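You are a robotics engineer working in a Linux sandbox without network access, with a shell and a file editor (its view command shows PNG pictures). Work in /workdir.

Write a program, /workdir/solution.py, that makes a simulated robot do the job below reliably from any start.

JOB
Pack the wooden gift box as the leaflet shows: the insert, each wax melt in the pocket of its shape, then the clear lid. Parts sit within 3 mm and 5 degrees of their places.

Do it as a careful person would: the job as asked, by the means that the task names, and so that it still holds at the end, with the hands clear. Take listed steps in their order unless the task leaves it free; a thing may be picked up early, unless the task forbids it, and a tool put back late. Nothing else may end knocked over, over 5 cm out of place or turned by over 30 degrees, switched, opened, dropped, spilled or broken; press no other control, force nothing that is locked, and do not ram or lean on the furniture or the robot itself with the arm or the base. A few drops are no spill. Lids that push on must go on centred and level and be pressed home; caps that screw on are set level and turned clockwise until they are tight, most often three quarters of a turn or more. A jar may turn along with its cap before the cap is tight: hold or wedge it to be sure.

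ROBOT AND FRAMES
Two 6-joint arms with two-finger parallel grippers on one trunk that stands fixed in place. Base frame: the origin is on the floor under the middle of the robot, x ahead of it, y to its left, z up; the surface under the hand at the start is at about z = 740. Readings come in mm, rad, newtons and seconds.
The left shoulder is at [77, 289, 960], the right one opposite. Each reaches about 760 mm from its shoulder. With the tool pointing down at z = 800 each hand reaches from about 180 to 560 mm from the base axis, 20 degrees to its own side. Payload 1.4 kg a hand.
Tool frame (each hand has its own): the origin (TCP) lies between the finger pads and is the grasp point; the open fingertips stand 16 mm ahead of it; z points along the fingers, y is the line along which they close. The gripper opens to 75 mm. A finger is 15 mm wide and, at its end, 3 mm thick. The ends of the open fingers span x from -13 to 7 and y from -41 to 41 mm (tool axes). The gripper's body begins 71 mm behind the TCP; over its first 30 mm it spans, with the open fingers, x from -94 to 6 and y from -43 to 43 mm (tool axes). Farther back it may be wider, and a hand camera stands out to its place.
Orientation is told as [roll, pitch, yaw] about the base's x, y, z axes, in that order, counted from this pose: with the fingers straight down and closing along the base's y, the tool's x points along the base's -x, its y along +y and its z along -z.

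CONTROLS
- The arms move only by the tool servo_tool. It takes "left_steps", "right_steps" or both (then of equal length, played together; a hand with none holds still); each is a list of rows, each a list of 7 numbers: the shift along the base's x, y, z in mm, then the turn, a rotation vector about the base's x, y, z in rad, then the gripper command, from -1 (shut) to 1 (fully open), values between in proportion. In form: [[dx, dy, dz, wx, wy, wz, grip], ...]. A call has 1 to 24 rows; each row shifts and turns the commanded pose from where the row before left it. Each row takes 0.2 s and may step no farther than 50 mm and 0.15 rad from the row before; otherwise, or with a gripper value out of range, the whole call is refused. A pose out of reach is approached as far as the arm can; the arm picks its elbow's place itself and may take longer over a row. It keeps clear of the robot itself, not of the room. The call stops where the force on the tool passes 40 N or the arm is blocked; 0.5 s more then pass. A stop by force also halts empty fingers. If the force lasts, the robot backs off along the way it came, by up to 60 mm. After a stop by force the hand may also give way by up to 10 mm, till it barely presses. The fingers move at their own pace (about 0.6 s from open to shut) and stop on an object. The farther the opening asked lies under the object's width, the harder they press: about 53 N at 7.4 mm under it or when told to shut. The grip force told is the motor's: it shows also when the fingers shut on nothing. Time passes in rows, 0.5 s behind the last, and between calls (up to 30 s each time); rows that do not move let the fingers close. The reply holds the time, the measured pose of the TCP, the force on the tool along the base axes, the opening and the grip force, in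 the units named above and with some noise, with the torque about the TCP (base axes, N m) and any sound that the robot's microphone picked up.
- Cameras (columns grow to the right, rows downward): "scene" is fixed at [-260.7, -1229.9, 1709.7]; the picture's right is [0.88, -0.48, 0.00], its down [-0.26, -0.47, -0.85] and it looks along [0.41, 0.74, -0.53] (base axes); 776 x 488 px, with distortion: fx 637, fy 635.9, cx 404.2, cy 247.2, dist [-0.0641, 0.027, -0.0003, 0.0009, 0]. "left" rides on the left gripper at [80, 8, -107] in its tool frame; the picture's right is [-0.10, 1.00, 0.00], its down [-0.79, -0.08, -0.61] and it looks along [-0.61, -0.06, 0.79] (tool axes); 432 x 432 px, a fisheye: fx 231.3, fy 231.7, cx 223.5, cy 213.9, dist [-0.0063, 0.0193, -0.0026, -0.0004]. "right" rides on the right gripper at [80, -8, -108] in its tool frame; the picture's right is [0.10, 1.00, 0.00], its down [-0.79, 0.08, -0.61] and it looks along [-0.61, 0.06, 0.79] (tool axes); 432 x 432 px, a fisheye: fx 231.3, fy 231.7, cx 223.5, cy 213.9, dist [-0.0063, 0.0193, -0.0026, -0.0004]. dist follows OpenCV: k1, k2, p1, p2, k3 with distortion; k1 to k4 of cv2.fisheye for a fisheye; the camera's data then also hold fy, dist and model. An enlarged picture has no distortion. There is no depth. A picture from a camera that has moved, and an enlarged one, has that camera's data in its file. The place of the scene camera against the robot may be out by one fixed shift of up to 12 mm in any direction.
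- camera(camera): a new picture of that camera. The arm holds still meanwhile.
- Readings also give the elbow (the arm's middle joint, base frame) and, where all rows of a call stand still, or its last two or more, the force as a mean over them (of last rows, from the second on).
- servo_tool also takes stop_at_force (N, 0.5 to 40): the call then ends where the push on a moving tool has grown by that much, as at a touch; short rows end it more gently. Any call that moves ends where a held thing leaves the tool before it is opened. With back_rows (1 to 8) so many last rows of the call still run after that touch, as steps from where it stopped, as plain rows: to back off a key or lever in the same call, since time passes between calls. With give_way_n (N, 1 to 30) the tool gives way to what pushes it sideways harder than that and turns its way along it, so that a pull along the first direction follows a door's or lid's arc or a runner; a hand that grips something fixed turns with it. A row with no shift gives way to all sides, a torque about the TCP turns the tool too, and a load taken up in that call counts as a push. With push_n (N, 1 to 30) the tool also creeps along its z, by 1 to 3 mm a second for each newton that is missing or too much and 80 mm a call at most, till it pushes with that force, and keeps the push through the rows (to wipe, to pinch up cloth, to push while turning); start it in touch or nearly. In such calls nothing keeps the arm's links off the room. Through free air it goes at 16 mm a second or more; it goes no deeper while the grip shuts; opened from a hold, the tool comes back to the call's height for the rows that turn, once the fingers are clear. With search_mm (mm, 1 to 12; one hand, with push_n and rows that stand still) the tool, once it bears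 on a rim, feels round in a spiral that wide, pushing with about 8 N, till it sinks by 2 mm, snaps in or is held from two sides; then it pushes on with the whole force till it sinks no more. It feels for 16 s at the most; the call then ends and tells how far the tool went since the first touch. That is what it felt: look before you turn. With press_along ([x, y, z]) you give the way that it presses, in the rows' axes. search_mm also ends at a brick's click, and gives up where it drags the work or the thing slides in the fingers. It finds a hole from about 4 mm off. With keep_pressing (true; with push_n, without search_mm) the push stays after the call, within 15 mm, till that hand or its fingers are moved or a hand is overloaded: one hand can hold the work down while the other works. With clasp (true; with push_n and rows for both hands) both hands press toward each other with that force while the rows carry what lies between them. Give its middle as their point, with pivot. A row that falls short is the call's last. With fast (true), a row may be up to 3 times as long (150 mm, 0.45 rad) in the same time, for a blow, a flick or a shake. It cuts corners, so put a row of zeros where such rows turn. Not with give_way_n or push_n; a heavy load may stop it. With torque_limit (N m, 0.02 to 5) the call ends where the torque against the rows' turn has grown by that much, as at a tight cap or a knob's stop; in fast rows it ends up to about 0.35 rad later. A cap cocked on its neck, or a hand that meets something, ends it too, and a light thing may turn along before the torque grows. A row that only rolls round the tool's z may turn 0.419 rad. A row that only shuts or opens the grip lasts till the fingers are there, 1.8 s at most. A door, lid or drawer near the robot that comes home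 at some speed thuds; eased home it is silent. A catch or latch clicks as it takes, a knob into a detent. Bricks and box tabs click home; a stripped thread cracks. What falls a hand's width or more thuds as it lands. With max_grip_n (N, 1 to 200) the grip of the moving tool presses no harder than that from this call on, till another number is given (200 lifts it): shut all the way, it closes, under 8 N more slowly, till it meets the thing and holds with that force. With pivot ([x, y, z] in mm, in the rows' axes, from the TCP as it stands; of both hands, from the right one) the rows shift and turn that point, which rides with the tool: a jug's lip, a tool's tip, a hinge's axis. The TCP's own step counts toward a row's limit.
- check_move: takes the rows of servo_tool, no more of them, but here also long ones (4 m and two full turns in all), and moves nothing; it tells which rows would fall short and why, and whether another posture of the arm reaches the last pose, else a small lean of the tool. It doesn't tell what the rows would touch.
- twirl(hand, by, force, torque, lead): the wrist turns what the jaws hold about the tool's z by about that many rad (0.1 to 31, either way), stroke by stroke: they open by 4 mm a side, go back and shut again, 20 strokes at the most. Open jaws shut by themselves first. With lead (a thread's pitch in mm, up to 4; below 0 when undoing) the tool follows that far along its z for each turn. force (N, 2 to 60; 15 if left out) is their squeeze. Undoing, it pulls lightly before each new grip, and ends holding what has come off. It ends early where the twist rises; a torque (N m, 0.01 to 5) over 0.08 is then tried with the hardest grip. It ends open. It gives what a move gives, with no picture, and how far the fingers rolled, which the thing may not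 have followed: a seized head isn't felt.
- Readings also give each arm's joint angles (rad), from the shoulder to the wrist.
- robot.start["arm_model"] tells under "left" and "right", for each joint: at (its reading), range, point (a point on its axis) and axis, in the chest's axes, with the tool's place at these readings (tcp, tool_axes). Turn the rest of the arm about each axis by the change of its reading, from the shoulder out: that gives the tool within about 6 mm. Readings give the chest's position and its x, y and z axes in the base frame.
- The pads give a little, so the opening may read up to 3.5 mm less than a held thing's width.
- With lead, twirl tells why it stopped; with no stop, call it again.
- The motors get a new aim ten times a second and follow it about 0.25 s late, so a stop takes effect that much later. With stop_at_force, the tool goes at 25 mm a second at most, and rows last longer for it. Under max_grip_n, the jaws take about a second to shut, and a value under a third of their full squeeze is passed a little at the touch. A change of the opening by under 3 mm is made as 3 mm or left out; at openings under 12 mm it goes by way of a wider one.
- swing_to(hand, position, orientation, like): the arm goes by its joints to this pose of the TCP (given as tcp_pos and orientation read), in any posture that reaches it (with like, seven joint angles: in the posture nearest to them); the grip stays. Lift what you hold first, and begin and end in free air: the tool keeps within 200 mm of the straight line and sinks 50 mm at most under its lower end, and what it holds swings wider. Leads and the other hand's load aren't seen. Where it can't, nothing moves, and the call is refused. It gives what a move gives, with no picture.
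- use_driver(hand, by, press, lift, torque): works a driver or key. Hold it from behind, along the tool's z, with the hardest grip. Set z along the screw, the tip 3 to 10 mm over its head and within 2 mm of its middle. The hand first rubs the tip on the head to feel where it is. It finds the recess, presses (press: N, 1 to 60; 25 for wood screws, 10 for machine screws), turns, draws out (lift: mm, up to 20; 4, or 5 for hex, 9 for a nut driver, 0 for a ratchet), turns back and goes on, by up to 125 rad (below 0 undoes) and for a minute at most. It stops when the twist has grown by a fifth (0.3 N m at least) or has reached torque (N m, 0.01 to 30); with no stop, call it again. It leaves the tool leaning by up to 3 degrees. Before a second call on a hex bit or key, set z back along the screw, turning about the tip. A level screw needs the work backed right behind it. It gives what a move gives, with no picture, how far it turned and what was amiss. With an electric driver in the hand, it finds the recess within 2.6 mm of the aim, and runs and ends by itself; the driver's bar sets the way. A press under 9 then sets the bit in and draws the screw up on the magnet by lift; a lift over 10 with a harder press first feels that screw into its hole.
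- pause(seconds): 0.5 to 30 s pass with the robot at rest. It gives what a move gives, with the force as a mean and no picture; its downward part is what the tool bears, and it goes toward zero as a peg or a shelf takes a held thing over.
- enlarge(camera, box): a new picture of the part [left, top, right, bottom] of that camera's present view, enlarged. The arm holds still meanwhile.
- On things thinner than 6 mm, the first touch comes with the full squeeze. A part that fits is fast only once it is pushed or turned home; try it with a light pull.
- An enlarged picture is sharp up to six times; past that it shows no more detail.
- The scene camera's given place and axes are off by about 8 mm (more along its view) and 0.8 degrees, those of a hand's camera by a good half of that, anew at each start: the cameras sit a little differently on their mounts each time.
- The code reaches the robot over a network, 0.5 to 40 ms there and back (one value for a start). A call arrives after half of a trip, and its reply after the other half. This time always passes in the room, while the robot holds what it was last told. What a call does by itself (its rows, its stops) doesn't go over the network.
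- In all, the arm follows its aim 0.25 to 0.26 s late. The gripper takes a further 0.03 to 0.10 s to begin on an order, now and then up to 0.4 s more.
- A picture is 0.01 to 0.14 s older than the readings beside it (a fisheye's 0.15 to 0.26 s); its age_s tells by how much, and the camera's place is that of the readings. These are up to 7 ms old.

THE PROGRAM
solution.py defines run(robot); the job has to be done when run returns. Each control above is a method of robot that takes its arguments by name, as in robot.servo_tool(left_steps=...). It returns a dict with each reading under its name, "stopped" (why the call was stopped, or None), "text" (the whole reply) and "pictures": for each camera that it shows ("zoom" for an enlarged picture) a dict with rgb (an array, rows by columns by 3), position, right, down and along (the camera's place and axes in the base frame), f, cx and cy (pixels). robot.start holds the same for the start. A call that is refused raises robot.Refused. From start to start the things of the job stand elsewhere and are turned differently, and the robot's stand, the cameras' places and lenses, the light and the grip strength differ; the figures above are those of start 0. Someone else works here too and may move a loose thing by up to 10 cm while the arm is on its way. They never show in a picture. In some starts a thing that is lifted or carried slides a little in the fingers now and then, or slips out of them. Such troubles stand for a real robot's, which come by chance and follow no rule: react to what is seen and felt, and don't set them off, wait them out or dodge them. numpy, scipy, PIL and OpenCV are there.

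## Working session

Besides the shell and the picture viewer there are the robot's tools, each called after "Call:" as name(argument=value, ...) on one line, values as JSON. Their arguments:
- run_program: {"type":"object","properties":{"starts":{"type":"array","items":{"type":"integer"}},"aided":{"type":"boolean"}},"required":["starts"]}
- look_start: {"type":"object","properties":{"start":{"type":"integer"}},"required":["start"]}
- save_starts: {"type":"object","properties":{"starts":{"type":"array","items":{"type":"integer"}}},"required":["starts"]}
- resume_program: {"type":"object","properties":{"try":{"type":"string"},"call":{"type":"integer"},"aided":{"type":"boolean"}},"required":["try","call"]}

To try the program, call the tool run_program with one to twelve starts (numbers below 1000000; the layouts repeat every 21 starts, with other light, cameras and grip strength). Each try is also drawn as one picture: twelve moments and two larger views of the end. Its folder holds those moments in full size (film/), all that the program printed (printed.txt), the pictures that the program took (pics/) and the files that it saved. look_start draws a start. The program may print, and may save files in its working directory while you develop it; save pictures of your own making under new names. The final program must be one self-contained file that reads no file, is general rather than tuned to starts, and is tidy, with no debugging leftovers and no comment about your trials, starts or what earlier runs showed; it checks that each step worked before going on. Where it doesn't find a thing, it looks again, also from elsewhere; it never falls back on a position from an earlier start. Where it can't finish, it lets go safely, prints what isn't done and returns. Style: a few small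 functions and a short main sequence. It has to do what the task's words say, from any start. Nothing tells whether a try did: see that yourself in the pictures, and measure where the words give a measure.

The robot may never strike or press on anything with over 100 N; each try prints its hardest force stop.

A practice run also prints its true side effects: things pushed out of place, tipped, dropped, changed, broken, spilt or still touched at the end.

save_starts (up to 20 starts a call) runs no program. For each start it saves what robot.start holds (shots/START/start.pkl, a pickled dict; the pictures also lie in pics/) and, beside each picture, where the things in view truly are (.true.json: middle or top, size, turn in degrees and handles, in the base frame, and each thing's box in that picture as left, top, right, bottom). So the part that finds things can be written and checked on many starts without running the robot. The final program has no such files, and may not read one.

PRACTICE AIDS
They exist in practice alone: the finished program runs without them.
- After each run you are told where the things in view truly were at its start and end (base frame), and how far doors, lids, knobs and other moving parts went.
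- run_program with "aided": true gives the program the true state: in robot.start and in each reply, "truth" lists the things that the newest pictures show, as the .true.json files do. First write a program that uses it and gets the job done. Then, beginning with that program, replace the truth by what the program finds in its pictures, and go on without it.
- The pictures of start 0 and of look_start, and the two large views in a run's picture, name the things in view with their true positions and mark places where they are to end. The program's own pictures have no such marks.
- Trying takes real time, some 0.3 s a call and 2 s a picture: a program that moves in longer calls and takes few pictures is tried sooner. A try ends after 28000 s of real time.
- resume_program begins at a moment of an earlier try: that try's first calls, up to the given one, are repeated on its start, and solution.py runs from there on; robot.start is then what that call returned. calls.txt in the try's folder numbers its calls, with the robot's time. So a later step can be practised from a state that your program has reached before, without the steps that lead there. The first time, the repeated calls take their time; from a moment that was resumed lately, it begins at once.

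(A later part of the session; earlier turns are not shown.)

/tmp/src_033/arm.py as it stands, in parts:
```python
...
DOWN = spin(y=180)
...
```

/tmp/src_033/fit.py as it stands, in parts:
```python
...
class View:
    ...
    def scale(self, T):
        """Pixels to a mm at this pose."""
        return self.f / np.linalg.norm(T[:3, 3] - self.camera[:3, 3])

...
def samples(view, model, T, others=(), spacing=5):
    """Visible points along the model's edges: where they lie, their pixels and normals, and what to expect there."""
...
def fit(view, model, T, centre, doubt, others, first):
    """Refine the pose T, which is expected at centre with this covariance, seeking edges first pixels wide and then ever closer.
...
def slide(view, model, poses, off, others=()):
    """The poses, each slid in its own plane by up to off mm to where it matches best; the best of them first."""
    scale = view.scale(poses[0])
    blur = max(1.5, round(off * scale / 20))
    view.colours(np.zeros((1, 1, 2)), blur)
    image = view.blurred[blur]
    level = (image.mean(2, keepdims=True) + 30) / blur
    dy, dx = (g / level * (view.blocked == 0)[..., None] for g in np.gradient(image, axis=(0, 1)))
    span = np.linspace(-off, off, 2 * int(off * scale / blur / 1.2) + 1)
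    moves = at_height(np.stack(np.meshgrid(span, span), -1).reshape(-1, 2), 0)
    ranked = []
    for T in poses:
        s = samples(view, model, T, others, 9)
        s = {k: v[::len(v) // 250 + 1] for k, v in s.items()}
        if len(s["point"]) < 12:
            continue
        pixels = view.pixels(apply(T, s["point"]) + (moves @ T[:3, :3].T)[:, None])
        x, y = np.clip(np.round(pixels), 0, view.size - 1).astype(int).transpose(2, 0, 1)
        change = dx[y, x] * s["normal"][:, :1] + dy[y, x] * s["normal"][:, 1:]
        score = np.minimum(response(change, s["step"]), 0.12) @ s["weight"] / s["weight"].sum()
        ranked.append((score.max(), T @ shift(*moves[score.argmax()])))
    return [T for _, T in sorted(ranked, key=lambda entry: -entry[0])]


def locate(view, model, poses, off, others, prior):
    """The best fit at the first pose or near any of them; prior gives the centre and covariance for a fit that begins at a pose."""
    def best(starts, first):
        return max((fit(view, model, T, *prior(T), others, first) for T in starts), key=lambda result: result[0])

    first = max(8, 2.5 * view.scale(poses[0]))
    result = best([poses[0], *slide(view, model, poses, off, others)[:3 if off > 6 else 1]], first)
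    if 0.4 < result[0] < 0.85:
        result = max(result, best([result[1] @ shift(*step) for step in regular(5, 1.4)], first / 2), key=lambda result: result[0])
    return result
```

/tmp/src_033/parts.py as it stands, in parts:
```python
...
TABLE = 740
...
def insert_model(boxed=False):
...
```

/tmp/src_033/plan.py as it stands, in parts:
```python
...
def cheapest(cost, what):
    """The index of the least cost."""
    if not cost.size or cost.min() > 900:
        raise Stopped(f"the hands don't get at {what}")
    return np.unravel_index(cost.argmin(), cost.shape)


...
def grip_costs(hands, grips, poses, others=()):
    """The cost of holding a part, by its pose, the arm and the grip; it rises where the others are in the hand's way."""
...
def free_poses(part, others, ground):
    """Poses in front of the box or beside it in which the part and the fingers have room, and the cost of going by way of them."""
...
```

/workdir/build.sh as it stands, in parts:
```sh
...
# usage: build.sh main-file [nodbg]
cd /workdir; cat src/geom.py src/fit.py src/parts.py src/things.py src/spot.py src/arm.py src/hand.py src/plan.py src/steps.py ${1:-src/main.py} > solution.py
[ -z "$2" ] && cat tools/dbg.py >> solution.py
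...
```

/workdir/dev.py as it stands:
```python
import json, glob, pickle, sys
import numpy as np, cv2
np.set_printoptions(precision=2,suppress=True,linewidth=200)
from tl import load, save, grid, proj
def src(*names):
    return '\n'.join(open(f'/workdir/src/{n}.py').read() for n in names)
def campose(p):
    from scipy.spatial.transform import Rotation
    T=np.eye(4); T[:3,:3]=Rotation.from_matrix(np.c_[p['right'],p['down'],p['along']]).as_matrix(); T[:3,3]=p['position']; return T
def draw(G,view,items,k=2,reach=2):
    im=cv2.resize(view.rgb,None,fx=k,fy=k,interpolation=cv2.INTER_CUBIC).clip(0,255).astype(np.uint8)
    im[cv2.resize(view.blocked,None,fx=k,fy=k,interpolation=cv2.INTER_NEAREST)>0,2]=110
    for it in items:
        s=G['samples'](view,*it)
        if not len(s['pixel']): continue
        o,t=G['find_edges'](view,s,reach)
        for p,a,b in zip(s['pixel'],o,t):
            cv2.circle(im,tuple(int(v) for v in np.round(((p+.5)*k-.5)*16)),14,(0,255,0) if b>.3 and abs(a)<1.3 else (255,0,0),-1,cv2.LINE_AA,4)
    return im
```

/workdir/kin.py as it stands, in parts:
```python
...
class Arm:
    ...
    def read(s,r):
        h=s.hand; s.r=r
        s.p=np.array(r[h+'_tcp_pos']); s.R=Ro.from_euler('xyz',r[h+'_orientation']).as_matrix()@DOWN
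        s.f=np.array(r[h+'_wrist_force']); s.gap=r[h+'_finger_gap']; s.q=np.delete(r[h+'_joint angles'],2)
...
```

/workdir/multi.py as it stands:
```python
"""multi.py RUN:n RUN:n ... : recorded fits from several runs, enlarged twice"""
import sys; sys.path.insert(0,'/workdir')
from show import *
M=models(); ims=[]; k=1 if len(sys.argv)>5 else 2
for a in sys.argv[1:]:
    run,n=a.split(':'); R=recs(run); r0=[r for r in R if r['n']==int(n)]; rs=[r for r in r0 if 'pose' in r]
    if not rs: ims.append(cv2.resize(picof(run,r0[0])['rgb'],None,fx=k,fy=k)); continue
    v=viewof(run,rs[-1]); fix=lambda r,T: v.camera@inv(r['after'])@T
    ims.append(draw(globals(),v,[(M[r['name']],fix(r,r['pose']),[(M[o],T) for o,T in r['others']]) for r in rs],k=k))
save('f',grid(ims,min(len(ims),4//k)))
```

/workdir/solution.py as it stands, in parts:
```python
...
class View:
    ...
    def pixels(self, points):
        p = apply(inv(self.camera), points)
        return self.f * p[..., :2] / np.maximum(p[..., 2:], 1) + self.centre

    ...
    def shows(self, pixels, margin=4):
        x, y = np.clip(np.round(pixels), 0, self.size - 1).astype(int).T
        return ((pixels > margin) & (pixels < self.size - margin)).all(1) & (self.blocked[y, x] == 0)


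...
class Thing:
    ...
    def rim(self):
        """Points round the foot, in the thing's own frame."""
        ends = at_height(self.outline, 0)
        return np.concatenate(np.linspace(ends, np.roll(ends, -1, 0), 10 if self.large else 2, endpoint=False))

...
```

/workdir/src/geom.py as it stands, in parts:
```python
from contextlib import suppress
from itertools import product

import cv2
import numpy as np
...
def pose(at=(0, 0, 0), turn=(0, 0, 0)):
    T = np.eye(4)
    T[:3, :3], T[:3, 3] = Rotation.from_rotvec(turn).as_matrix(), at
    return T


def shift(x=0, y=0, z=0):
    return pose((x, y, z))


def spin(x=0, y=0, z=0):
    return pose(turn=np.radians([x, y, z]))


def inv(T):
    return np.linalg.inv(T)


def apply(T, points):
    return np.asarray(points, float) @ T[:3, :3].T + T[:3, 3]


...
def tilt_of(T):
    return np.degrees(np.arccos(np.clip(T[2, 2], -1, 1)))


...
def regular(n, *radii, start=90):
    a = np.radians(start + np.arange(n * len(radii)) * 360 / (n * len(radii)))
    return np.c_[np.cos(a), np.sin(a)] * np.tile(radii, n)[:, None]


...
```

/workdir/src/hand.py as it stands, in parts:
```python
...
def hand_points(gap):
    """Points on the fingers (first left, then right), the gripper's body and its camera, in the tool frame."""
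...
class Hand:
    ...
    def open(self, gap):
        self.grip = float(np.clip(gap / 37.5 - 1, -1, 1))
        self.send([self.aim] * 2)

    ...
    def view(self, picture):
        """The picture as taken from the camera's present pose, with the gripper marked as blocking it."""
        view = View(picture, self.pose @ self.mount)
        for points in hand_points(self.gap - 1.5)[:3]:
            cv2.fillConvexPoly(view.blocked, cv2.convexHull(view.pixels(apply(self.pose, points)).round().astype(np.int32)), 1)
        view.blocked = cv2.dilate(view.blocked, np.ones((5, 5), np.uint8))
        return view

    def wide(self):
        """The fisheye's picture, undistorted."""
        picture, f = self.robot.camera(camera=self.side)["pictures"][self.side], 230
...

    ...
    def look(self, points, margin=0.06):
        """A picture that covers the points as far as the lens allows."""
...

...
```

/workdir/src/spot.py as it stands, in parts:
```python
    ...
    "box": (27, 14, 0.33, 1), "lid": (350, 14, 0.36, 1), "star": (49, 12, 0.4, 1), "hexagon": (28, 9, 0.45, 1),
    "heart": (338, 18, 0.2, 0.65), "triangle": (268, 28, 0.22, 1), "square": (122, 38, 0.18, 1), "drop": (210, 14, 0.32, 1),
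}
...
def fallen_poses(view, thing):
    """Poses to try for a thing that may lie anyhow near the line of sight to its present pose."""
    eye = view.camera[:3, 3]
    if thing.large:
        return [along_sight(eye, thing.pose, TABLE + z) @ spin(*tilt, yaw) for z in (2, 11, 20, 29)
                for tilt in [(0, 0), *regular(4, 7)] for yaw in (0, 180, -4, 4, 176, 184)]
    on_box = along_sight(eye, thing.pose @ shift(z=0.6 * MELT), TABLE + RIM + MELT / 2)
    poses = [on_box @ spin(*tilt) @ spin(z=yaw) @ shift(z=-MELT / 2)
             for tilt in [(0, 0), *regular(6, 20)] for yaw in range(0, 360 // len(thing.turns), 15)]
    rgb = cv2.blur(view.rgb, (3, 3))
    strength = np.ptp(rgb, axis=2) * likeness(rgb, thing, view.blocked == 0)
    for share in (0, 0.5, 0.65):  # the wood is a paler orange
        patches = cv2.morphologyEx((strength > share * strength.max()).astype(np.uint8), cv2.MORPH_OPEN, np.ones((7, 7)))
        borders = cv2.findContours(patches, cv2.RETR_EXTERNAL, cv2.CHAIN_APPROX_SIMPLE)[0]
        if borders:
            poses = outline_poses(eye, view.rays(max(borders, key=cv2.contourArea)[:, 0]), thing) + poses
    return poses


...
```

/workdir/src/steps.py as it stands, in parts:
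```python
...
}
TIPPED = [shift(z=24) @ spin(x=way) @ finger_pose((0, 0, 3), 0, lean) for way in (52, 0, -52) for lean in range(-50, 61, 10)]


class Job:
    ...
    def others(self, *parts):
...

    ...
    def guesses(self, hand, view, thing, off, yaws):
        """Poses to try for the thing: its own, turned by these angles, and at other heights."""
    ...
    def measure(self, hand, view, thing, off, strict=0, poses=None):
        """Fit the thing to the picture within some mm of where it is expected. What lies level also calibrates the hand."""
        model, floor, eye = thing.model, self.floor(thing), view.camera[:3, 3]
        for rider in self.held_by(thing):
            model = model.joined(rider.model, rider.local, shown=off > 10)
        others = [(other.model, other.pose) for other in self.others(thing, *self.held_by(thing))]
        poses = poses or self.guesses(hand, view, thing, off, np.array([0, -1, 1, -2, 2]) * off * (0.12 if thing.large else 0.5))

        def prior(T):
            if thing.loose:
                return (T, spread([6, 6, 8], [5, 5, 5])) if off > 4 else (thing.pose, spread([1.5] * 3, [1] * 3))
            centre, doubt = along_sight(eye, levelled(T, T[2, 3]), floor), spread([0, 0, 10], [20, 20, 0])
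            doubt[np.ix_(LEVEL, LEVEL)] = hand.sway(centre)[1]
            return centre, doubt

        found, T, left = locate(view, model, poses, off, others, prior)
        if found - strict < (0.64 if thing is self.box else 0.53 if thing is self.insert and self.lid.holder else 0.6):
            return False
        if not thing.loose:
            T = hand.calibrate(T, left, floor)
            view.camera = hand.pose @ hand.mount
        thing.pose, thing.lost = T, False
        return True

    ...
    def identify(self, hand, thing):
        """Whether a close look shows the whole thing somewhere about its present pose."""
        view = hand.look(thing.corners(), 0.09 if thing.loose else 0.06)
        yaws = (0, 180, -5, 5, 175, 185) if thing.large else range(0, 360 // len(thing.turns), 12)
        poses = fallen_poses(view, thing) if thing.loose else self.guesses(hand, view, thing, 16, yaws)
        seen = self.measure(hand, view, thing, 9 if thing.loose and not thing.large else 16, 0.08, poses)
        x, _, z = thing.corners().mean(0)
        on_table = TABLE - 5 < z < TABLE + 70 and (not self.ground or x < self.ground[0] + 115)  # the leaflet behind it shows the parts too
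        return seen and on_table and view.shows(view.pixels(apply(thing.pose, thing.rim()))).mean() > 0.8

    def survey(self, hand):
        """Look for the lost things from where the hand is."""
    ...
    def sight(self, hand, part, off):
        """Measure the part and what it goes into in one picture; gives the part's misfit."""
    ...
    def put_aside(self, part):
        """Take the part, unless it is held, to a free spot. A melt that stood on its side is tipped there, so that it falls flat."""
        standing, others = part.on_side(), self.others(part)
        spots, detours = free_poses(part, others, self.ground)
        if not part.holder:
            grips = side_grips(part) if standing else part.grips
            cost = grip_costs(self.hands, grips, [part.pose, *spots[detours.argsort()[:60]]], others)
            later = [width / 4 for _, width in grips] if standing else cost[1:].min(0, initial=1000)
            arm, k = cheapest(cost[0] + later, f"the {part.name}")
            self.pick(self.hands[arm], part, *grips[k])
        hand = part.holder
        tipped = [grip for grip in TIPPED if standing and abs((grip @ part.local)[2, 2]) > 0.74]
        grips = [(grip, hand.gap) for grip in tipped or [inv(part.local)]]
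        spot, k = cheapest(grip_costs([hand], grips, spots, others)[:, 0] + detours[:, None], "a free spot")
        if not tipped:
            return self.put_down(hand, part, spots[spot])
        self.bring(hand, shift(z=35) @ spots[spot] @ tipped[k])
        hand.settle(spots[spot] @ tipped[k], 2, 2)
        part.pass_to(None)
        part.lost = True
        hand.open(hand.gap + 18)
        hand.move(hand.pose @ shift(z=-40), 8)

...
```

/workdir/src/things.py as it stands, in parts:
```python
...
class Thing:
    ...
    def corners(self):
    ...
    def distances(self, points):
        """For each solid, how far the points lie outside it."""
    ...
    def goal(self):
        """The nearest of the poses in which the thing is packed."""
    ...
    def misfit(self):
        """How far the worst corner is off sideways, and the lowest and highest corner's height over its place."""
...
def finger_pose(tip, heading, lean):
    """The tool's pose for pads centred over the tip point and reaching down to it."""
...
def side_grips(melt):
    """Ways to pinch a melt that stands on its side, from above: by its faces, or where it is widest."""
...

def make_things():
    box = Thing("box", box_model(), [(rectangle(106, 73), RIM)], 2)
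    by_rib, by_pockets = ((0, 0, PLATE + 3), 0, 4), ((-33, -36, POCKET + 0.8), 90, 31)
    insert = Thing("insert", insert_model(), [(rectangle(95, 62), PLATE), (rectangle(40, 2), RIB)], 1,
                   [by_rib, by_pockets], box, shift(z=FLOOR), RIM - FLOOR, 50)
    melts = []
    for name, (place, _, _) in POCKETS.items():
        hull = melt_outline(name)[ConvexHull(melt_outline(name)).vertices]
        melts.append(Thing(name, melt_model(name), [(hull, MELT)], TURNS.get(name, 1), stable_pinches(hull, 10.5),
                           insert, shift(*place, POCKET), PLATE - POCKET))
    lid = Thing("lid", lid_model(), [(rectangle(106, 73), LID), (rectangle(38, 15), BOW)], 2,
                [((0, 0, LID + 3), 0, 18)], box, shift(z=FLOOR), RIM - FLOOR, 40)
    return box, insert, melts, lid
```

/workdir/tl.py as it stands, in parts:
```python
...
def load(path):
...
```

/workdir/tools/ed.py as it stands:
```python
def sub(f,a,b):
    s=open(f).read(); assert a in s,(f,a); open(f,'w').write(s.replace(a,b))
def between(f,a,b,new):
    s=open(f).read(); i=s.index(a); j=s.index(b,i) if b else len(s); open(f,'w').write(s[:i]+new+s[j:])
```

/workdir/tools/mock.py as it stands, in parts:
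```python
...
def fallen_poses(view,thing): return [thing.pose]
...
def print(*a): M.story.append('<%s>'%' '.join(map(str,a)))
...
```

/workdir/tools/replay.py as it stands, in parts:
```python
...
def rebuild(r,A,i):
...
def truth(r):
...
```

```bash
cd /workdir && s=61;  n=$(grep -n "DROPPED triangle" runs/037_start$s/log.txt | cut -d: -f1); echo == $s; sed -n "$n,\$p" runs/037_start$s/log.txt | grep -v "swoop\|RECOVER\|travel\|SURVEY\|settle" | sed 's/ yaw / y/g; s/ tilt / t/g; s/triangle/tri/' | tr -s ' ' | cut -c1-120 | head -75
```

```text
== 61
PRINT #641 DROPPED tri 8/11
 #651 tri ok 1.00(4) f1117 [592.1 -91.4 749.2] y99.4 t73.8 true [583.0, -91.0] z750.0 y148.0 t0
PUT_ASIDE #651 t1010 tri
PICK #651 t1010 right tri 
 #655 tri FAIL 0.13(4) f906 [592.1 -91.4 749.2] y99.4 t73.8 true [583.0, -91.0] z750.0 y148.0 t0
 #656 tri FAIL 0.21(4) f588 [592.1 -91.4 749.2] y99.4 t73.8 true [583.0, -91.0] z750.0 y148.0 t0
 #657 tri FAIL 0.18(4) f536 [592.1 -91.4 749.2] y99.4 t73.8 true [583.0, -91.0] z750.0 y148.0 t0
PRINT #657 the tri isn't where it was
 #666 tri ok 1.00(4) f1114 [591.4 -91.5 750.2] y-104.2 t74.2 true [583.0, -91.0] z750.0 y148.0 t0
PUT_ASIDE #666 t1036 tri
PICK #666 t1036 right tri 
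 #670 tri FAIL 0.14(4) f891 [591.4 -91.5 750.2] y-104.2 t74.2 true [583.0, -91.0] z750.0 y148.0 t0
 #671 tri FAIL 0.15(4) f580 [591.4 -91.5 750.2] y-104.2 t74.2 true [583.0, -91.0] z750.0 y148.0 t0
 #672 tri FAIL 0.23(4) f528 [591.4 -91.5 750.2] y-104.2 t74.2 true [583.0, -91.0] z750.0 y148.0 t0
PRINT #672 the tri isn't where it was
 #681 tri ok 1.00(4) f1116 [608.5 -87.4 734.2] y-92.7 t8.9 true [583.0, -91.0] z750.0 y148.0 t0
 plan right width 33 lean 54 head 27>30 
PICK #681 t1062 right tri 
 #686 tri ok 0.69(9) f782 [620.5 -74. 744.2] y-92.3 t7.8 true [583.0, -91.0] z750.0 y148.0 t0
 #689 tri ok 0.70(7) f1282 [619.7 -76.1 745.9] y-90.4 t5.0 true [583.0, -91.0] z750.0 y148.0 t0
 #695 tri FAIL 0.46(7) f1233 [619.7 -76.1 745.9] y-90.4 t5.0 true [585.0, -91.0] z750.0 y149.0 t0
 #696 tri ok 0.92(9) f980 [630.1 -68.4 747.2] y-90.3 t4.2 true [585.0, -91.0] z750.0 y149.0 t0
 #701 tri ok 0.69(7) f1255 [626.9 -74.4 744.8] y-89.6 t3.5 true [591.0, -89.0] z750.0 y149.0 t0
 #707 tri FAIL 0.35(2) f1233 [626.9 -74.4 744.8] y-89.6 t3.5 true [591.0, -89.0] z750.0 y149.0 t0
 #708 tri ok 0.91(4) f979 [636.7 -67. 745.6] y-89.0 t4.3 true [591.0, -89.0] z750.0 y149.0 t0
 shut gap 12.6 20.8
PRINT #714 the fingers missed the tri
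 plan right width 33 lean 42 head -29>-30 
PICK #720 t1120 right tri 
 #726 tri ok 0.67(9) f852 [624.4 -82.7 745.1] y-83.4 t2.7 true [602.0, -73.0] z750.0 y152.0 t0
 #732 tri ok 0.79(7) f1247 [629.7 -80.6 746.1] y-77.8 t4.9 true [602.0, -74.0] z750.0 y151.0 t0
 #738 tri ok 0.76(7) f1218 [629.1 -80.2 745.4] y-76.6 t4.2 true [605.0, -74.0] z750.0 y152.0 t0
 #744 tri ok 0.90(2) f1220 [629.5 -80.6 745.3] y-76.5 t3.4 true [605.0, -75.0] z750.0 y152.0 t0
 #750 tri ok 0.84(7) f1218 [634.5 -82.7 745.6] y-75.7 t3.8 true [605.0, -75.0] z750.0 y152.0 t0
 shut gap 0.0 39.2
PRINT #756 the fingers missed the tri
 plan right width 33 lean 42 head -16>-30 
PICK #762 t1180 right tri 
 #766 tri ok 0.87(4) f837 [628.9 -86.5 737.5] y-89.1 t1.3 true [598.0, -82.0] z750.0 y150.0 t0
PRINT #766 the tri has moved
 #774 tri ok 1.00(4) f1100 [603.1 -83.8 754.1] y-34.1 t63.3 true [598.0, -82.0] z750.0 y150.0 t0
PUT_ASIDE #774 t1194 tri
PICK #774 t1194 right tri 
 #778 tri FAIL 0.16(4) f838 [603.1 -83.8 754.1] y-34.1 t63.3 true [598.0, -82.0] z750.0 y150.0 t0
 #779 tri FAIL 0.42(9) f558 [603.1 -83.8 754.1] y-34.1 t63.3 true [598.0, -82.0] z750.0 y150.0 t0
 #780 tri FAIL 0.21(4) f513 [603.1 -83.8 754.1] y-34.1 t63.3 true [598.0, -82.0] z750.0 y150.0 t0
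PRINT #780 the tri isn't where it was
 #789 tri ok 1.00(4) f1179 [612. -80.7 745.9] y89.0 t69.8 true [598.0, -82.0] z750.0 y150.0 t0
PUT_ASIDE #789 t1218 tri
PICK #789 t1218 left tri 
 #797 tri FAIL 0.07(4) f741 [612. -80.7 745.9] y89.0 t69.8 true [598.0, -82.0] z750.0 y150.0 t0
 #798 tri FAIL 0.12(4) f516 [612. -80.7 745.9] y89.0 t69.8 true [598.0, -82.0] z750.0 y150.0 t0
 #799 tri FAIL 0.14(4) f474 [612. -80.7 745.9] y89.0 t69.8 true [598.0, -82.0] z750.0 y150.0 t0
PRINT #799 the tri isn't where it was
 #811 tri ok 1.00(4) f1065 [601.1 -79.2 752.8] y-113.8 t80.4 true [598.0, -82.0] z750.0 y150.0 t0
PUT_ASIDE #811 t1264 tri
PICK #811 t1264 right tri 
 #815 tri FAIL 0.09(4) f824 [601.1 -79.2 752.8] y-113.8 t80.4 true [598.0, -82.0] z750.0 y150.0 t0
 #816 tri FAIL 0.38(4) f552 [601.1 -79.2 752.8] y-113.8 t80.4 true [598.0, -82.0] z750.0 y150.0 t0
 #817 tri FAIL 0.40(4) f505 [601.1 -79.2 752.8] y-113.8 t80.4 true [598.0, -82.0] z750.0 y150.0 t0
PRINT #817 the tri isn't where it was
 #826 tri ok 1.00(4) f1177 [608.1 -80.4 748.8] y88.7 t69.3 true [598.0, -82.0] z750.0 y150.0 t0
PUT_ASIDE #826 t1290 tri
PICK #826 t1290 left tri 
 #834 tri FAIL 0.08(4) f740 [608.1 -80.4 748.8] y88.7 t69.3 true [598.0, -82.0] z750.0 y150.0 t0
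 #835 tri FAIL 0.15(4) f515 [608.1 -80.4 748.8] y88.7 t69.3 true [598.0, -82.0] z750.0 y150.0 t0
 #836 tri FAIL 0.21(4) f471 [608.1 -80.4 748.8] y88.7 t69.3 true [598.0, -82.0] z750.0 y150.0 t0
PRINT #836 the tri isn't where it was
 #848 tri ok 1.00(4) f1080 [607.7 -79.3 745.6] y-115.0 t79.4 true [598.0, -82.0] z750.0 y150.0 t0
PUT_ASIDE #848 t1336 tri
PICK #848 t1336 right tri 
 #853 tri FAIL 0.23(4) f817 [607.7 -79.3 745.6] y-115.0 t79.4 true [598.0, -82.0] z750.0 y150.0 t0
 #854 tri FAIL 0.29(4) f546 [607.7 -79.3 745.6] y-115.0 t79.4 true [598.0, -82.0] z750.0 y150.0 t0
 #855 tri FAIL 0.50(9) f500 [607.7 -79.3 745.6] y-115.0 t79.4 true [598.0, -82.0] z750.0 y150.0 t0
PRINT #855 the tri isn't where it was
```

```bash
cd /workdir && python3 multi.py 037_start58:401 037_start58:412 037_start58:420 037_start58:467 037_start61:651 037_start61:681 037_start61:696 037_start61:774
```

```text
(no output)
```

View /workdir/v/f.png

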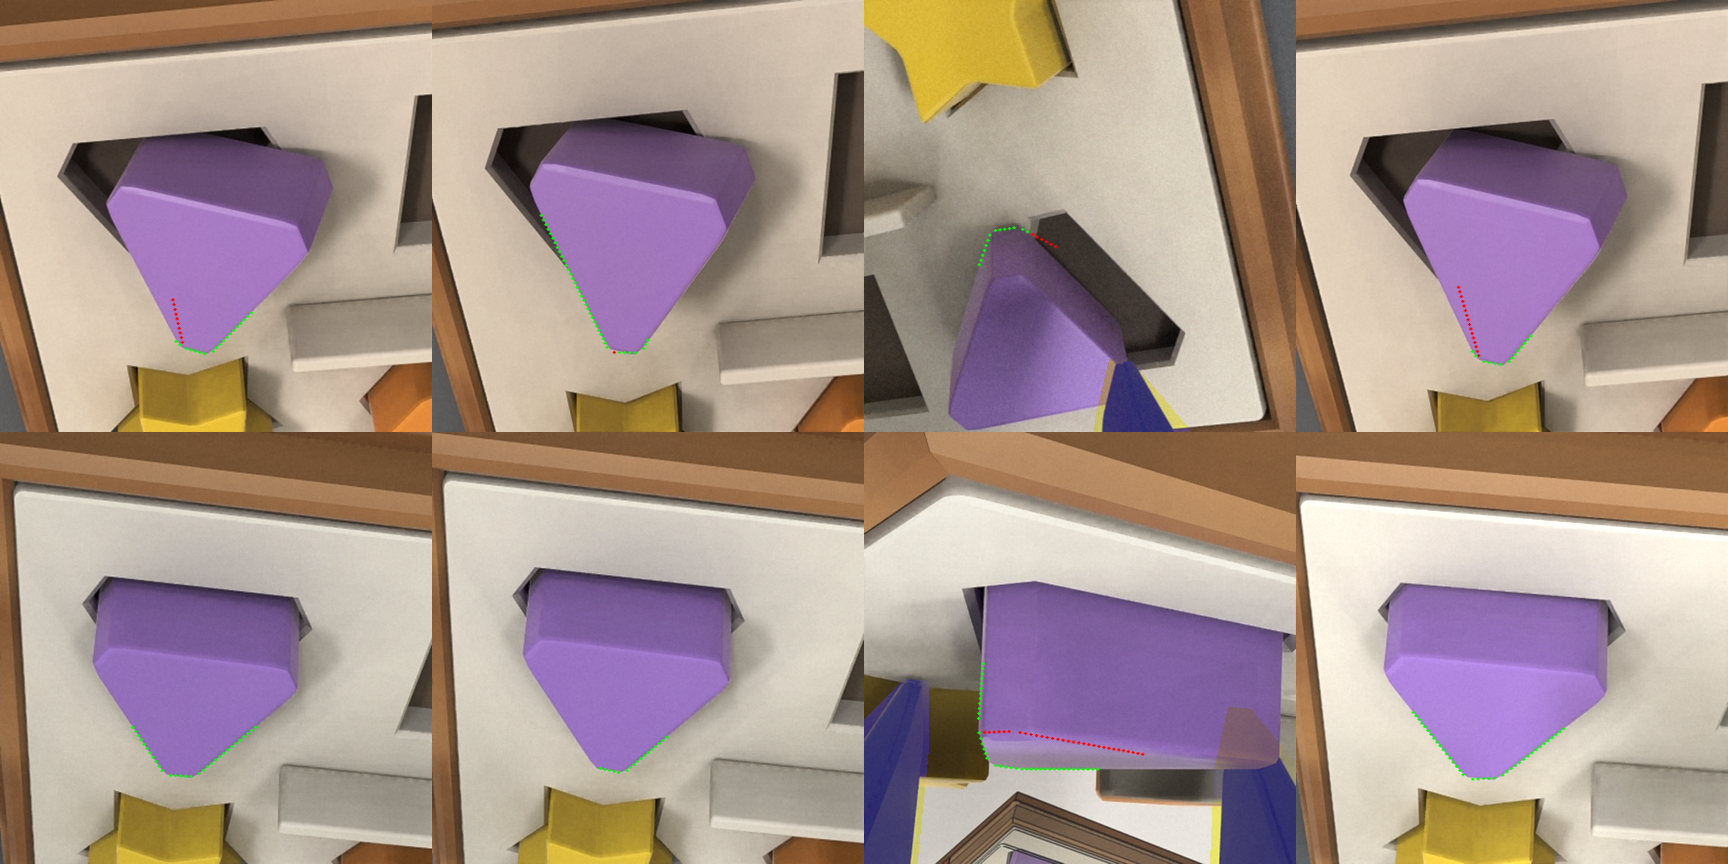

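```bash
cd /workdir && cat > /tmp/expo.py <<'E'
import sys; sys.path.insert(0,'/workdir/tools'); sys.argv=sys.argv[:1]
from replay import *
rows=[]
for d in sorted(glob.glob('/workdir/runs/030_start2[135]')+glob.glob('/workdir/runs/037_*')):
    A=pickle.load(open(d+'/rec.pkl','rb'))
    for i,r in enumerate(A):
        if not r.get('ok') or r['name'] in('box','insert','lid'): continue
        t0=truth(r)
        if not t0: continue
        job,h,v,t=rebuild(r,A,i); v.camera=r['after']; T=r['pose']
        oth=[(o.model,o.pose) for o in job.others(t)]
        a=samples(v,t.model,T,oth); b=samples(v,t.model,T,())
        t.pose=T; err=np.linalg.norm(t.corners().mean(0)[:2]-t0['centre'][:2])
        rows.append((a['sure'].sum()/b['sure'].sum(),max(r['found']),r['args'][0][0],err,t0['foot_top_z'][0],d[-7:],r['n'],r['name'],r['held']))
pickle.dump(rows,open('/tmp/expo.pkl','wb'))
for off in (3,4,5,9,14):
    e=np.array([r[0] for r in rows if r[2]==off and not(r[7]=='triangle' and r[5][-2:] in('58','61'))]); print(off,len(e),np.round(100*np.percentile(e,[0,1,5,25,50])))
for r in sorted(rows)[:44:2]: print('%.2f share %.2f off %d err %.0f'%r[:4],*r[4:])
E
timeout 560 python3 /tmp/expo.py
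```

```text
3 66 [54. 54. 54. 60. 64.]
4 327 [ 42.  47.  54.  65. 100.]
5 388 [ 56.  66.  75. 100. 100.]
9 46 [ 28.  29.  50.  89. 100.]
14 103 [ 71.  73.  75. 100. 100.]
0.06 share 0.77 off 14 err 8 749.0 start58 420 triangle False
0.13 share 1.00 off 9 err 24 750.0 start61 681 triangle False
0.16 share 0.90 off 9 err 17 749.0 start58 467 triangle False
0.20 share 1.00 off 9 err 20 750.0 start61 848 triangle False
0.24 share 1.00 off 9 err 18 750.0 start61 898 triangle False
0.27 share 1.00 off 9 err 20 750.0 start61 826 triangle False
0.27 share 1.00 off 9 err 20 750.0 start61 651 triangle False
0.28 share 0.94 off 9 err 28 758.0 start43 162 star False
0.29 share 0.94 off 9 err 27 758.0 start43 136 star False
0.30 share 1.00 off 9 err 19 750.0 start61 666 triangle False
0.31 share 1.00 off 9 err 15 750.0 start61 774 triangle False
0.33 share 0.87 off 14 err 31 750.0 start61 766 triangle False
0.35 share 0.92 off 10 err 50 750.0 start61 696 triangle False
0.36 share 0.79 off 5 err 29 750.0 start61 732 triangle False
0.39 share 0.67 off 14 err 24 750.0 start61 726 triangle False
0.42 share 0.88 off 4 err 4 752.0 start54 304 hexagon True
0.45 share 0.68 off 9 err 11 758.0 start43 180 star False
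0.47 share 0.91 off 4 err 5 750.0 start59 429 heart True
0.47 share 0.69 off 14 err 40 750.0 start61 686 triangle False
0.50 share 0.70 off 5 err 39 750.0 start61 689 triangle False
0.50 share 0.92 off 4 err 12 752.0 start21 250 heart True
0.51 share 0.93 off 4 err 7 750.0 start59 527 triangle False
```

```bash
cd /workdir && PYTHONPATH=tools python3 - <<'E'
from ed import *
s=open('src/fit.py').read(); i=s.index('def locate(')
open('src/fit.py','w').write(s[:i]+'''def locate(view, model, poses, off, others, prior, exposed):
    """The best fit at the first pose or near any of them; prior gives the centre and covariance for a fit that begins at a pose.

    A fit counts less where the others leave under the exposed share of its edges in sight."""
    def scored(start, first):
        found, T, left = fit(view, model, start, *prior(start), others, first)
        if exposed and found:
            in_sight, whole = (samples(view, model, T, hiding)["sure"].sum() + 1 for hiding in (others, ()))
            found *= min(1, in_sight / whole / exposed)
        return found, T, left

    first = max(8, 2.5 * view.scale(poses[0]))
    starts = slide(view, model, poses, off, () if exposed else others)[:3 if off > 6 else 1]
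    result = max((scored(T, first) for T in [poses[0], *starts]), key=itemgetter(0))
    if 0.4 < result[0] < 0.85:
        result = max([result, *(scored(result[1] @ shift(*step), first / 2) for step in regular(5, 1.4))], key=itemgetter(0))
    return result
''')
sub('src/geom.py','from itertools import product\n','from itertools import product\nfrom operator import itemgetter\n')
sub('src/fit.py','return [T for _, T in sorted(ranked, key=lambda entry: -entry[0])]','return [T for _, T in sorted(ranked, key=itemgetter(0), reverse=True)]')
sub('src/steps.py','locate(view, model, poses, off, others, prior)','locate(view, model, poses, off, others, prior, 0.65 * (off > 4 and not thing.large))')
E
cat > /tmp/fallen.py <<'E'
import sys; sys.path.insert(0,'/workdir/tools'); sys.argv=sys.argv[:1]
from replay import *
for d in sorted(glob.glob('/workdir/runs/03[2347]_*')):
    A=pickle.load(open(d+'/rec.pkl','rb')); last=None; cnt=0
    for i,r in enumerate(A):
        if 'found' not in r or r['name'] in('box','insert','lid') or len(r['args'][0])<3 or r['args'][0][0]!=9: continue
        t0=truth(r)
        if not t0 or np.hypot(*(np.array(t0['centre'][:2])-r['prior'][:2,3]))>30: continue
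        if abs(t0['foot_top_z'][0]-740)<1 and t0['tilt'] in(0,180): continue
        key=(r['name'],t0['tilt']); cnt=cnt+1 if key==last else 1; last=key
        if cnt>3: continue
        job,h,v,t=rebuild(r,A,i); t.loose=True; c=time.time()
        ok=job.measure(h,v,t,9,0.08,fallen_poses(v,t)); f,T,_=L['r']; t.pose=T
        cs=t.corners(); mid=(cs.min(0)+cs.max(0))/2; tt=lambda a:min(a,180-a)
        print(d[-11:],r['n'],t.name,'%.2f>%.2f'%(max(r['found']),f),'' if ok else 'FAIL',np.round(mid-t0['centre']),'tilt %.0f/%.0f'%(tt(tilt_of(T)),tt(t0['tilt'])),'z',t0['foot_top_z'][0])
E
timeout 570 python3 /tmp/fallen.py
```

```text
033_start43 104 star 0.78>0.89  [ 0.  0. -3.] tilt 1/0 z 758.0
033_start43 238 hexagon 0.99>0.99  [-1. -3. -3.] tilt 89/90 z 740.0
033_start43 311 hexagon 0.30>1.00  [ 2. -2. -0.] tilt 90/90 z 740.0
033_start43 316 hexagon 0.26>0.48 FAIL [ 11. -19. -22.] tilt 69/90 z 740.0
033_start45 122 star 0.85>0.85  [ 2.  3. -2.] tilt 90/90 z 758.0
033_start45 228 hexagon 0.83>0.85  [-0.  3. -0.] tilt 90/90 z 742.0
033_start45 407 triangle 0.98>0.98  [ 3.  4. -0.] tilt 1/0 z 758.0
033_start51 177 star 0.83>0.81  [-1.  0. -3.] tilt 2/0 z 758.0
033_start51 245 hexagon 0.28>0.22 FAIL [ 15. -12.  11.] tilt 20/90 z 732.0
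033_start51 248 hexagon 1.00>1.00  [ 1. -2. -1.] tilt 90/90 z 732.0
033_start51 589 triangle 0.91>0.91  [6. 5. 0.] tilt 0/0 z 758.0
033_start52 116 star 0.92>0.93  [ 1.  3. -1.] tilt 80/79 z 749.0
033_start52 232 hexagon 0.41>0.93  [-3.  5. -1.] tilt 42/42 z 743.0
033_start52 242 hexagon 0.33>0.87  [ 4. -5. -5.] tilt 41/42 z 743.0
033_start52 255 hexagon 0.45>0.56 FAIL [ -3.  14. -10.] tilt 52/42 z 743.0
034_start43 119 star 0.79>0.80  [ 4. -1. -4.] tilt 89/90 z 748.0
034_start52 130 star 0.83>0.82  [ 2.  6. -3.] tilt 89/90 z 744.0
034_start52 173 star 0.75>0.75  [ 8.  3. -8.] tilt 1/31 z 736.0
034_start52 244 hexagon 0.89>0.89  [0. 4. 0.] tilt 12/12 z 738.0
034_start52 403 triangle 0.94>0.94  [ 4. -7. -6.] tilt 3/0 z 758.0
034_start53 117 star 0.83>0.83  [ 8. -5. -2.] tilt 89/90 z 748.0
034_start54 207 star 0.77>0.77  [ 3.  4. -2.] tilt 89/90 z 743.0
034_start54 330 hexagon 0.91>0.92  [2. 3. 0.] tilt 84/84 z 744.0
034_start54 510 triangle 0.94>0.94  [ 6. -2. -2.] tilt 1/0 z 758.0
037_start43 129 star 0.55>0.88  [-1. -2. -3.] tilt 1/0 z 758.0
037_start43 136 star 0.94>0.70  [  0. -14. -11.] tilt 3/0 z 758.0
037_start43 154 star 0.66>0.85  [ 1. -4. -4.] tilt 1/0 z 758.0
037_start43 420 triangle 0.92>0.94  [ 6. -3. -1.] tilt 1/0 z 758.0
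037_start53 212 hexagon 0.76>0.76  [ 2.  0. -1.] tilt 1/0 z 758.0
037_start53 333 triangle 0.96>1.00  [ 6. -5.  3.] tilt 75/76 z 744.0
037_start53 371 triangle 1.00>1.00  [ 8. -4.  4.] tilt 90/90 z 726.0
037_start53 414 triangle 0.97>0.97  [ 7. -5.  3.] tilt 89/90 z 726.0
037_start53 446 triangle 0.95>0.95  [ 8. -7.  5.] tilt 90/90 z 726.0
037_start54 156 star 0.72>0.85  [ 2.  5. -1.] tilt 89/90 z 743.0
037_start54 429 triangle 0.94>0.94  [ 7. -2. -2.] tilt 1/0 z 758.0
037_start58 213 hexagon 0.94>0.94  [-0. -3. -2.] tilt 52/51 z 743.0
037_start58 401 triangle 0.92>0.96  [-2. -2. -2.] tilt 20/21 z 749.0
037_start58 412 triangle 0.93>0.95  [-1. -3. -2.] tilt 21/21 z 749.0
037_start58 452 triangle 0.71>0.92  [-4. -3. -4.] tilt 22/22 z 749.0
037_start58 467 triangle 0.90>0.94  [-2. -4. -2.] tilt 21/22 z 749.0
037_start58 482 triangle 0.93>0.93  [-2. -3. -1.] tilt 21/22 z 749.0
037_start59 205 star 0.76>0.77  [ 4. -0. -2.] tilt 40/41 z 745.0
037_start59 268 hexagon 0.77>0.79  [-0. -4.  0.] tilt 60/59 z 742.0
037_start59 292 hexagon 0.89>0.88  [ 1. -4. -3.] tilt 23/25 z 747.0
037_start59 467 triangle 0.93>0.93  [13.  6. -4.] tilt 1/0 z 758.0
037_start61 139 star 0.86>0.86  [8. 1. 3.] tilt 89/90 z 739.0
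037_start61 323 hexagon 0.97>0.97  [ 4. -2. -1.] tilt 89/90 z 732.0
037_start61 651 triangle 1.00>0.69  [ 29.   2. -13.] tilt 1/0 z 750.0
037_start61 666 triangle 1.00>0.69  [ 29.   2. -13.] tilt 1/0 z 750.0
037_start61 681 triangle 1.00>0.66 FAIL [ 23.   1. -11.] tilt 1/0 z 750.0
```

```bash
cd /workdir && PYTHONPATH=tools python3 - <<'E'
from ed import *
sub('src/spot.py','''thing) + poses
    return poses
''','''thing) + poses
    return [thing.goal()] * int(np.linalg.norm((thing.goal() - on_box)[:2, 3]) < 20) + poses
''')
sub('src/steps.py','''        x, _, z = thing.corners().mean(0)
        on_table = TABLE - 5 < z < TABLE + 70 and (not self.ground or x < self.ground[0] + 115)  # the leaflet behind it shows the parts too
''','''        x, y, z = thing.corners().mean(0)
        in_box = self.box.holder and not thing.large and self.box.distances([(x, y, TABLE)])[0][0] < -8
        on_table = TABLE + (14 if in_box else -5) < z < TABLE + 70 and (not self.ground or x < self.ground[0] + 115)  # not on the leaflet
''')
E
sed -i "s/for d in sorted(glob.glob('\/workdir\/runs\/03\[2347\]_\*')):/for d in sorted(glob.glob('\/workdir\/runs\/037_start[46]*')+glob.glob('\/workdir\/runs\/037_start58')):/; s/if cnt>3/if cnt>6/" /tmp/fallen.py; timeout 570 python3 /tmp/fallen.py; for s in 53; do grep -n "triangle" runs/037_start$s/log.txt | grep -v FAIL | sed -n '2,46p' | sed 's/ yaw / y/g; s/ tilt / t/g; s/triangle/tri/' | tr -s ' ' | cut -c1-110 | grep -v "PICK" | awk 'NR%2==0 || /PUT|PRINT/'; done
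```

```text
037_start43 129 star 0.55>0.88  [-1. -2. -3.] tilt 1/0 z 758.0
037_start43 136 star 0.94>0.70  [  0. -14. -11.] tilt 3/0 z 758.0
037_start43 154 star 0.66>0.85  [ 1. -4. -4.] tilt 1/0 z 758.0
037_start43 162 star 0.94>0.69  [ -0. -14. -10.] tilt 3/0 z 758.0
037_start43 180 star 0.68>0.87  [ 2. -4. -4.] tilt 2/0 z 758.0
037_start43 194 star 0.81>0.87  [ 3. -1. -1.] tilt 1/0 z 758.0
037_start43 420 triangle 0.92>0.94  [ 6. -4. -1.] tilt 1/0 z 758.0
037_start58 213 hexagon 0.94>0.94  [-0. -3. -2.] tilt 52/51 z 743.0
037_start58 401 triangle 0.92>0.97  [-2. -2. -2.] tilt 20/21 z 749.0
037_start58 412 triangle 0.93>0.94  [-1. -3. -2.] tilt 21/21 z 749.0
037_start58 452 triangle 0.71>0.92  [-4. -3. -4.] tilt 22/22 z 749.0
037_start58 467 triangle 0.90>0.94  [-2. -4. -2.] tilt 21/22 z 749.0
037_start58 482 triangle 0.93>0.93  [-2. -3. -1.] tilt 21/22 z 749.0
037_start58 498 triangle 0.90>0.92  [-1. -4. -2.] tilt 22/22 z 749.0
037_start61 139 star 0.86>0.86  [8. 1. 3.] tilt 89/90 z 739.0
037_start61 323 hexagon 0.97>0.97  [ 4. -2. -1.] tilt 89/90 z 732.0
037_start61 651 triangle 1.00>0.65 FAIL [23.  2. -8.] tilt 2/0 z 750.0
037_start61 666 triangle 1.00>0.66 FAIL [21.  1. -7.] tilt 1/0 z 750.0
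037_start61 681 triangle 1.00>0.66 FAIL [ 23.   1. -11.] tilt 1/0 z 750.0
037_start61 774 triangle 1.00>0.45 FAIL [14.  2.  0.] tilt 65/0 z 750.0
037_start61 789 triangle 1.00>0.41 FAIL [22.  1. -7.] tilt 69/0 z 750.0
037_start61 811 triangle 1.00>0.35 FAIL [21.  1. -9.] tilt 80/0 z 750.0
280: #300 tri ok 0.90(2) f1175 [343.3 0.2 738.9] y102.2 t0.1 true [341.0, 10.0] z740.0 y-16.0 t0
284: #312 tri ok 0.90(2) f1161 [342.4 0.5 739. ] y102.8 t0.1 true [341.0, 10.0] z740.0 y-16.0 t0
289: #321 tri ok 0.95(2) f1161 [342.7 2.2 759.2] y102.4 t0.6 true [339.0, 13.0] z760.0 y-16.0 t1
291:PUT_IN #321 t463 left tri 
292:PRINT #323 DROPPED tri 11/16
298:PUT_ASIDE #333 t482 tri
303: #339 tri ok 0.96(2) f1227 [528.4 14.8 765.5] y-82.6 t75.8 true [531.0, 25.0] z744.0 y-22.0 t76
307: #347 tri ok 1.00(2) f1177 [528.1 14.5 765.2] y-83.2 t75.9 true [531.0, 25.0] z744.0 y-22.0 t76
312: #359 tri ok 1.00(2) f1163 [529.9 15.4 785.8] y-84.9 t76.3 true [532.0, 26.0] z762.0 y-28.0 t76
318:PUT_ASIDE #371 t545 tri
323: #376 tri ok 1.00(2) f1369 [454.1 76.6 751.8] y-21.7 t91.0 true [452.0, 91.0] z726.0 y-22.0 t90
327: #388 tri ok 1.00(2) f1287 [453.2 77.2 749.9] y-21.9 t90.8 true [452.0, 91.0] z726.0 y-22.0 t90
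332: #400 tri ok 1.00(2) f1270 [451.8 78.8 774.4] y-22.0 t90.7 true [451.0, 92.0] z748.0 y-22.0 t90
338:PUT_ASIDE #414 t613 tri
343: #421 tri ok 1.00(2) f1369 [430.5 66.7 749.7] y165.9 t88.9 true [423.0, 60.0] z726.0 y-15.0 t90
347: #427 tri ok 1.00(2) f1270 [431.9 66.6 750.7] y165.7 t88.9 true [423.0, 60.0] z726.0 y-15.0 t90
351: #433 tri ok 1.00(2) f1253 [431.2 66.3 775.2] y166.4 t88.7 true [423.0, 60.0] z750.0 y-15.0 t90
357:PUT_ASIDE #446 t667 tri
362: #452 tri ok 1.00(2) f1350 [436.1 67.9 750.6] y120.9 t90.5 true [439.0, 81.0] z726.0 y-58.0 t90
366: #461 tri ok 1.00(2) f1270 [436.4 67.8 751.3] y120.9 t90.6 true [439.0, 81.0] z726.0 y-58.0 t90
372: #477 tri ok 1.00(4) f1046 [430.7 49.5 750.4] y-16.7 t91.0 true [427.0, 65.0] z726.0 y-17.0 t90
```

```bash
cd /workdir && PYTHONPATH=tools python3 - <<'E'
from ed import *
sub('src/steps.py','''TIPPED = [shift(z=24) @ spin(x=way) @ finger_pose((0, 0, 3), 0, lean) for way in (52, 0, -52) for lean in range(-50, 61, 10)]
''','')
sub('src/steps.py','''        tipped = [grip for grip in TIPPED if standing and abs((grip @ part.local)[2, 2]) > 0.74]
''','''        tipped = tipping_grips(part) if standing else []
''')
sub('src/steps.py','hand.open(hand.gap + 18)','hand.open(hand.gap + 14)')
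sub('src/things.py','def make_things','''def tipping_grips(melt):
    """Tool poses over a spot in which the held melt just touches the table, tipped so far that it falls flat."""
    corners = apply(inv(melt.holder.pose), melt.corners())
    poses = [spin(x=way) @ spin(y=lean) @ DOWN for way in (58, 0, -58) for lean in range(-60, 61, 10)]
    return [shift(z=2 - apply(T, corners)[:, 2].min()) @ T for T in poses if abs((T @ melt.local)[2, 2]) > 0.8]


def make_things''')
sub('src/steps.py','''        view = hand.look(thing.corners(), 0.09 if thing.loose else 0.06)
''','''        in_box = lambda: self.box.holder and not thing.large and self.box.distances([thing.pose[:3, 3] * [1, 1, 0]])[0][0] < -8
        if in_box():
            self.measure(hand, hand.wide(), self.insert, 14)
        view = hand.look(thing.corners(), 0.09 if thing.loose else 0.06)
''')
sub('src/steps.py','''        x, y, z = thing.corners().mean(0)
        in_box = self.box.holder and not thing.large and self.box.distances([(x, y, TABLE)])[0][0] < -8
        on_table = TABLE + (14 if in_box else -5)''','''        x, _, z = thing.corners().mean(0)
        on_table = TABLE + (14 if in_box() else -5)''')
E
cat > /tmp/seat.py <<'E'
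import sys; sys.path.insert(0,'/workdir/tools'); sys.argv=sys.argv[:1]
from replay import *
A=pickle.load(open('/workdir/runs/037_start61/rec.pkl','rb'))
for n in (651,666,681,774,789,811,826):
    i=[k for k,r in enumerate(A) if r['n']==n and 'found' in r][0]; r=A[i]
    job,h,v,t=rebuild(r,A,i); t.loose=True
    for o in job.things:
        if o.name in('box','star','hexagon','heart'): T=o.pose; o.holder=job.insert; o.pose=T
    job.insert.model=insert_model(True)
    w=[x for x in A[:i] if x['name']=='zoom' and x['pic']['f']==230][-1]
    vw=h.view(dict(w['pic'],rgb=cv2.imdecode(np.frombuffer(w['pic']['png'],np.uint8),1))); b=job.insert.pose
    t.lost=True; ok0=job.measure(h,vw,job.insert,14); v.camera=h.pose@h.mount
    print(n,ok0,(job.insert.pose-b)[:3,3],(t.goal()-t.pose)[:3,3],end=' ')
    ok=job.measure(h,v,t,9,0.08,fallen_poses(v,t)); f,T,_=L['r']; t.pose=T
    print(ok,'%.2f'%f,np.array(t.misfit()),'tilt %.0f'%tilt_of(T))
for run,n in [('034_start43',119),('034_start53',117),('033_start45',122),('037_start53',371),('037_start53',333)]:
    A=pickle.load(open(f'/workdir/runs/{run}/rec.pkl','rb')); r=[r for r in A if r['n']<=n and r.get('ok')][-1]; i=0
    job,h,v,t=rebuild(r,A,i); t.loose=True; t.pose=r['pose']; c0=time.time()
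    x,y=job.box.pose[:2,3]; job.ground=(x,y,300)
    spots,det=free_poses(t,job.others(t),job.ground)
    grips=side_grips(t); cost=grip_costs(job.hands,grips,[t.pose],job.others(t))[0]+[w/4 for _,w in grips]
    arm,k=cheapest(cost,''); hand=job.hands[arm]
    t.holder=hand; t.local=inv(grips[k][0]); tipped=tipping_grips(t); local=t.local; t.holder=None
    c=grip_costs([hand],[(g,grips[k][1]) for g in tipped],spots,job.others(t))[:,0]+det[:,None]; s,j=cheapest(c,'')
    P=spots[s]@tipped[j]@local; t.pose=P
    print(t.name,'w%.0f'%grips[k][1],len(tipped),len(spots),'%.1f'%c.min(),P[:3,3],'tilt %.0f lowest %.1f'%(tilt_of(P),t.corners()[:,2].min()-740),'tool lean %.0f'%tilt_of(spots[s]@tipped[j]@DOWN),[round(apply(spots[s]@tipped[j],p)[:,2].min()-740,1) for p in hand_points(grips[k][1]+14)],'%.1fs'%(time.time()-c0))
E
python3 /tmp/seat.py
```

```text
651 True [3.9 1.6 0.4] [-11.1  -3.1  10.1] True 0.92 [ 2.3 -0.3 -0.2] tilt 0
666 True [4.7 1.  0.3] [-10.5  -3.5  10.1] True 0.90 [ 2.2 -0.2 -0.1] tilt 0
681 True [3.  1.7 0.1] [-12.1  -2.9   9.8] True 0.92 [ 2.3 -0.4 -0.1] tilt 0
774 True [19.3 12.1  0.2] [-13.4  -1.7  10. ] True 0.91 [ 1.1 -0.4 -0. ] tilt 1
789 True [18.8 12.   0.2] [-14.   -1.8   9.9] True 0.91 [ 1.2 -0.8 -0.7] tilt 0
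811 True [17.2 13.   0.2] [-7.1 -1.  10. ] True 0.92 [ 1.3 -1.1 -0.9] tilt 0
826 True [18.5 12.5  0.4] [-13.9  -1.5  10.2] True 0.92 [ 0.9 -0.3 -0.2] tilt 0
star w38 3 923 2.6 [ 393.4 -153.3  771.3] tilt 148 lowest 2.0 tool lean 40 [np.float64(16.0), np.float64(16.0), np.float64(25.5), np.float64(148.0)] 0.2s
star w38 5 1151 2.2 [379.6 137.7 771.2] tilt 149 lowest 2.0 tool lean 20 [np.float64(16.2), np.float64(16.2), np.float64(67.5), np.float64(145.5)] 0.3s
star w22 26 1350 4.5 [391.2 -58.8 771. ] tilt 148 lowest 2.0 tool lean 58 [np.float64(39.2), np.float64(6.2), np.float64(19.2), np.float64(65.8)] 1.6s
triangle w22 26 1738 4.8 [441.5  85.9 750.1] tilt 32 lowest 2.0 tool lean 59 [np.float64(35.9), np.float64(2.8), np.float64(7.0), np.float64(68.3)] 1.8s
triangle w22 26 1738 4.5 [442.9  -4.4 751.9] tilt 32 lowest 2.0 tool lean 58 [np.float64(38.7), np.float64(5.7), np.float64(18.7), np.float64(65.3)] 1.8s
```

```bash
cd /workdir && PYTHONPATH=tools python3 - <<'E'
from ed import *
between('src/steps.py','    def identify(self','    def survey(self','''    def over_insert(self, thing):
        """Whether this is a melt that lies in or on the filled box."""
        return self.box.holder and not thing.large and self.insert.distances(thing.pose[:3, 3] * [1, 1, 0])[0] < 0

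    def identify(self, hand, thing):
        """Whether a close look shows the whole thing somewhere about its present pose, and not its picture on the leaflet."""
        if self.over_insert(thing):
            self.measure(hand, hand.wide(), self.insert, 14)
        view = hand.look(thing.corners(), 0.09 if thing.loose else 0.06)
        yaws = (0, 180, -5, 5, 175, 185) if thing.large else range(0, 360 // len(thing.turns), 12)
        poses = fallen_poses(view, thing) if thing.loose else self.guesses(hand, view, thing, 16, yaws)
        seen = self.measure(hand, view, thing, 9 if thing.loose and not thing.large else 16, 0.08, poses)
        x, _, z = thing.corners().mean(0)
        on_table = (14 if self.over_insert(thing) else -5) < z - TABLE < 70 and (not self.ground or x < self.ground[0] + 115)
        return seen and on_table and view.shows(view.pixels(apply(thing.pose, thing.rim()))).mean() > 0.8

''')
E
./build.sh && timeout 500 python3 tools/mock.py 3 0 7 2>&1 | tail -4 | cut -c1-200; ./build.sh; cat tools/drop.py >> solution.py; python3 -m py_compile solution.py; cp -r src /tmp/src_038
```

```text
0 203 SSS insR21 staR24 hexR33 heaR0 v heaR36 triR12 squR18 droR30 shove-20 lidL3 v lidR33
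7 221 SSS insR18 v insR39 staL0 v staR39 hexR45 heaL42 triR27 squR36 droL39 shove-80 lidL39 shove80
```

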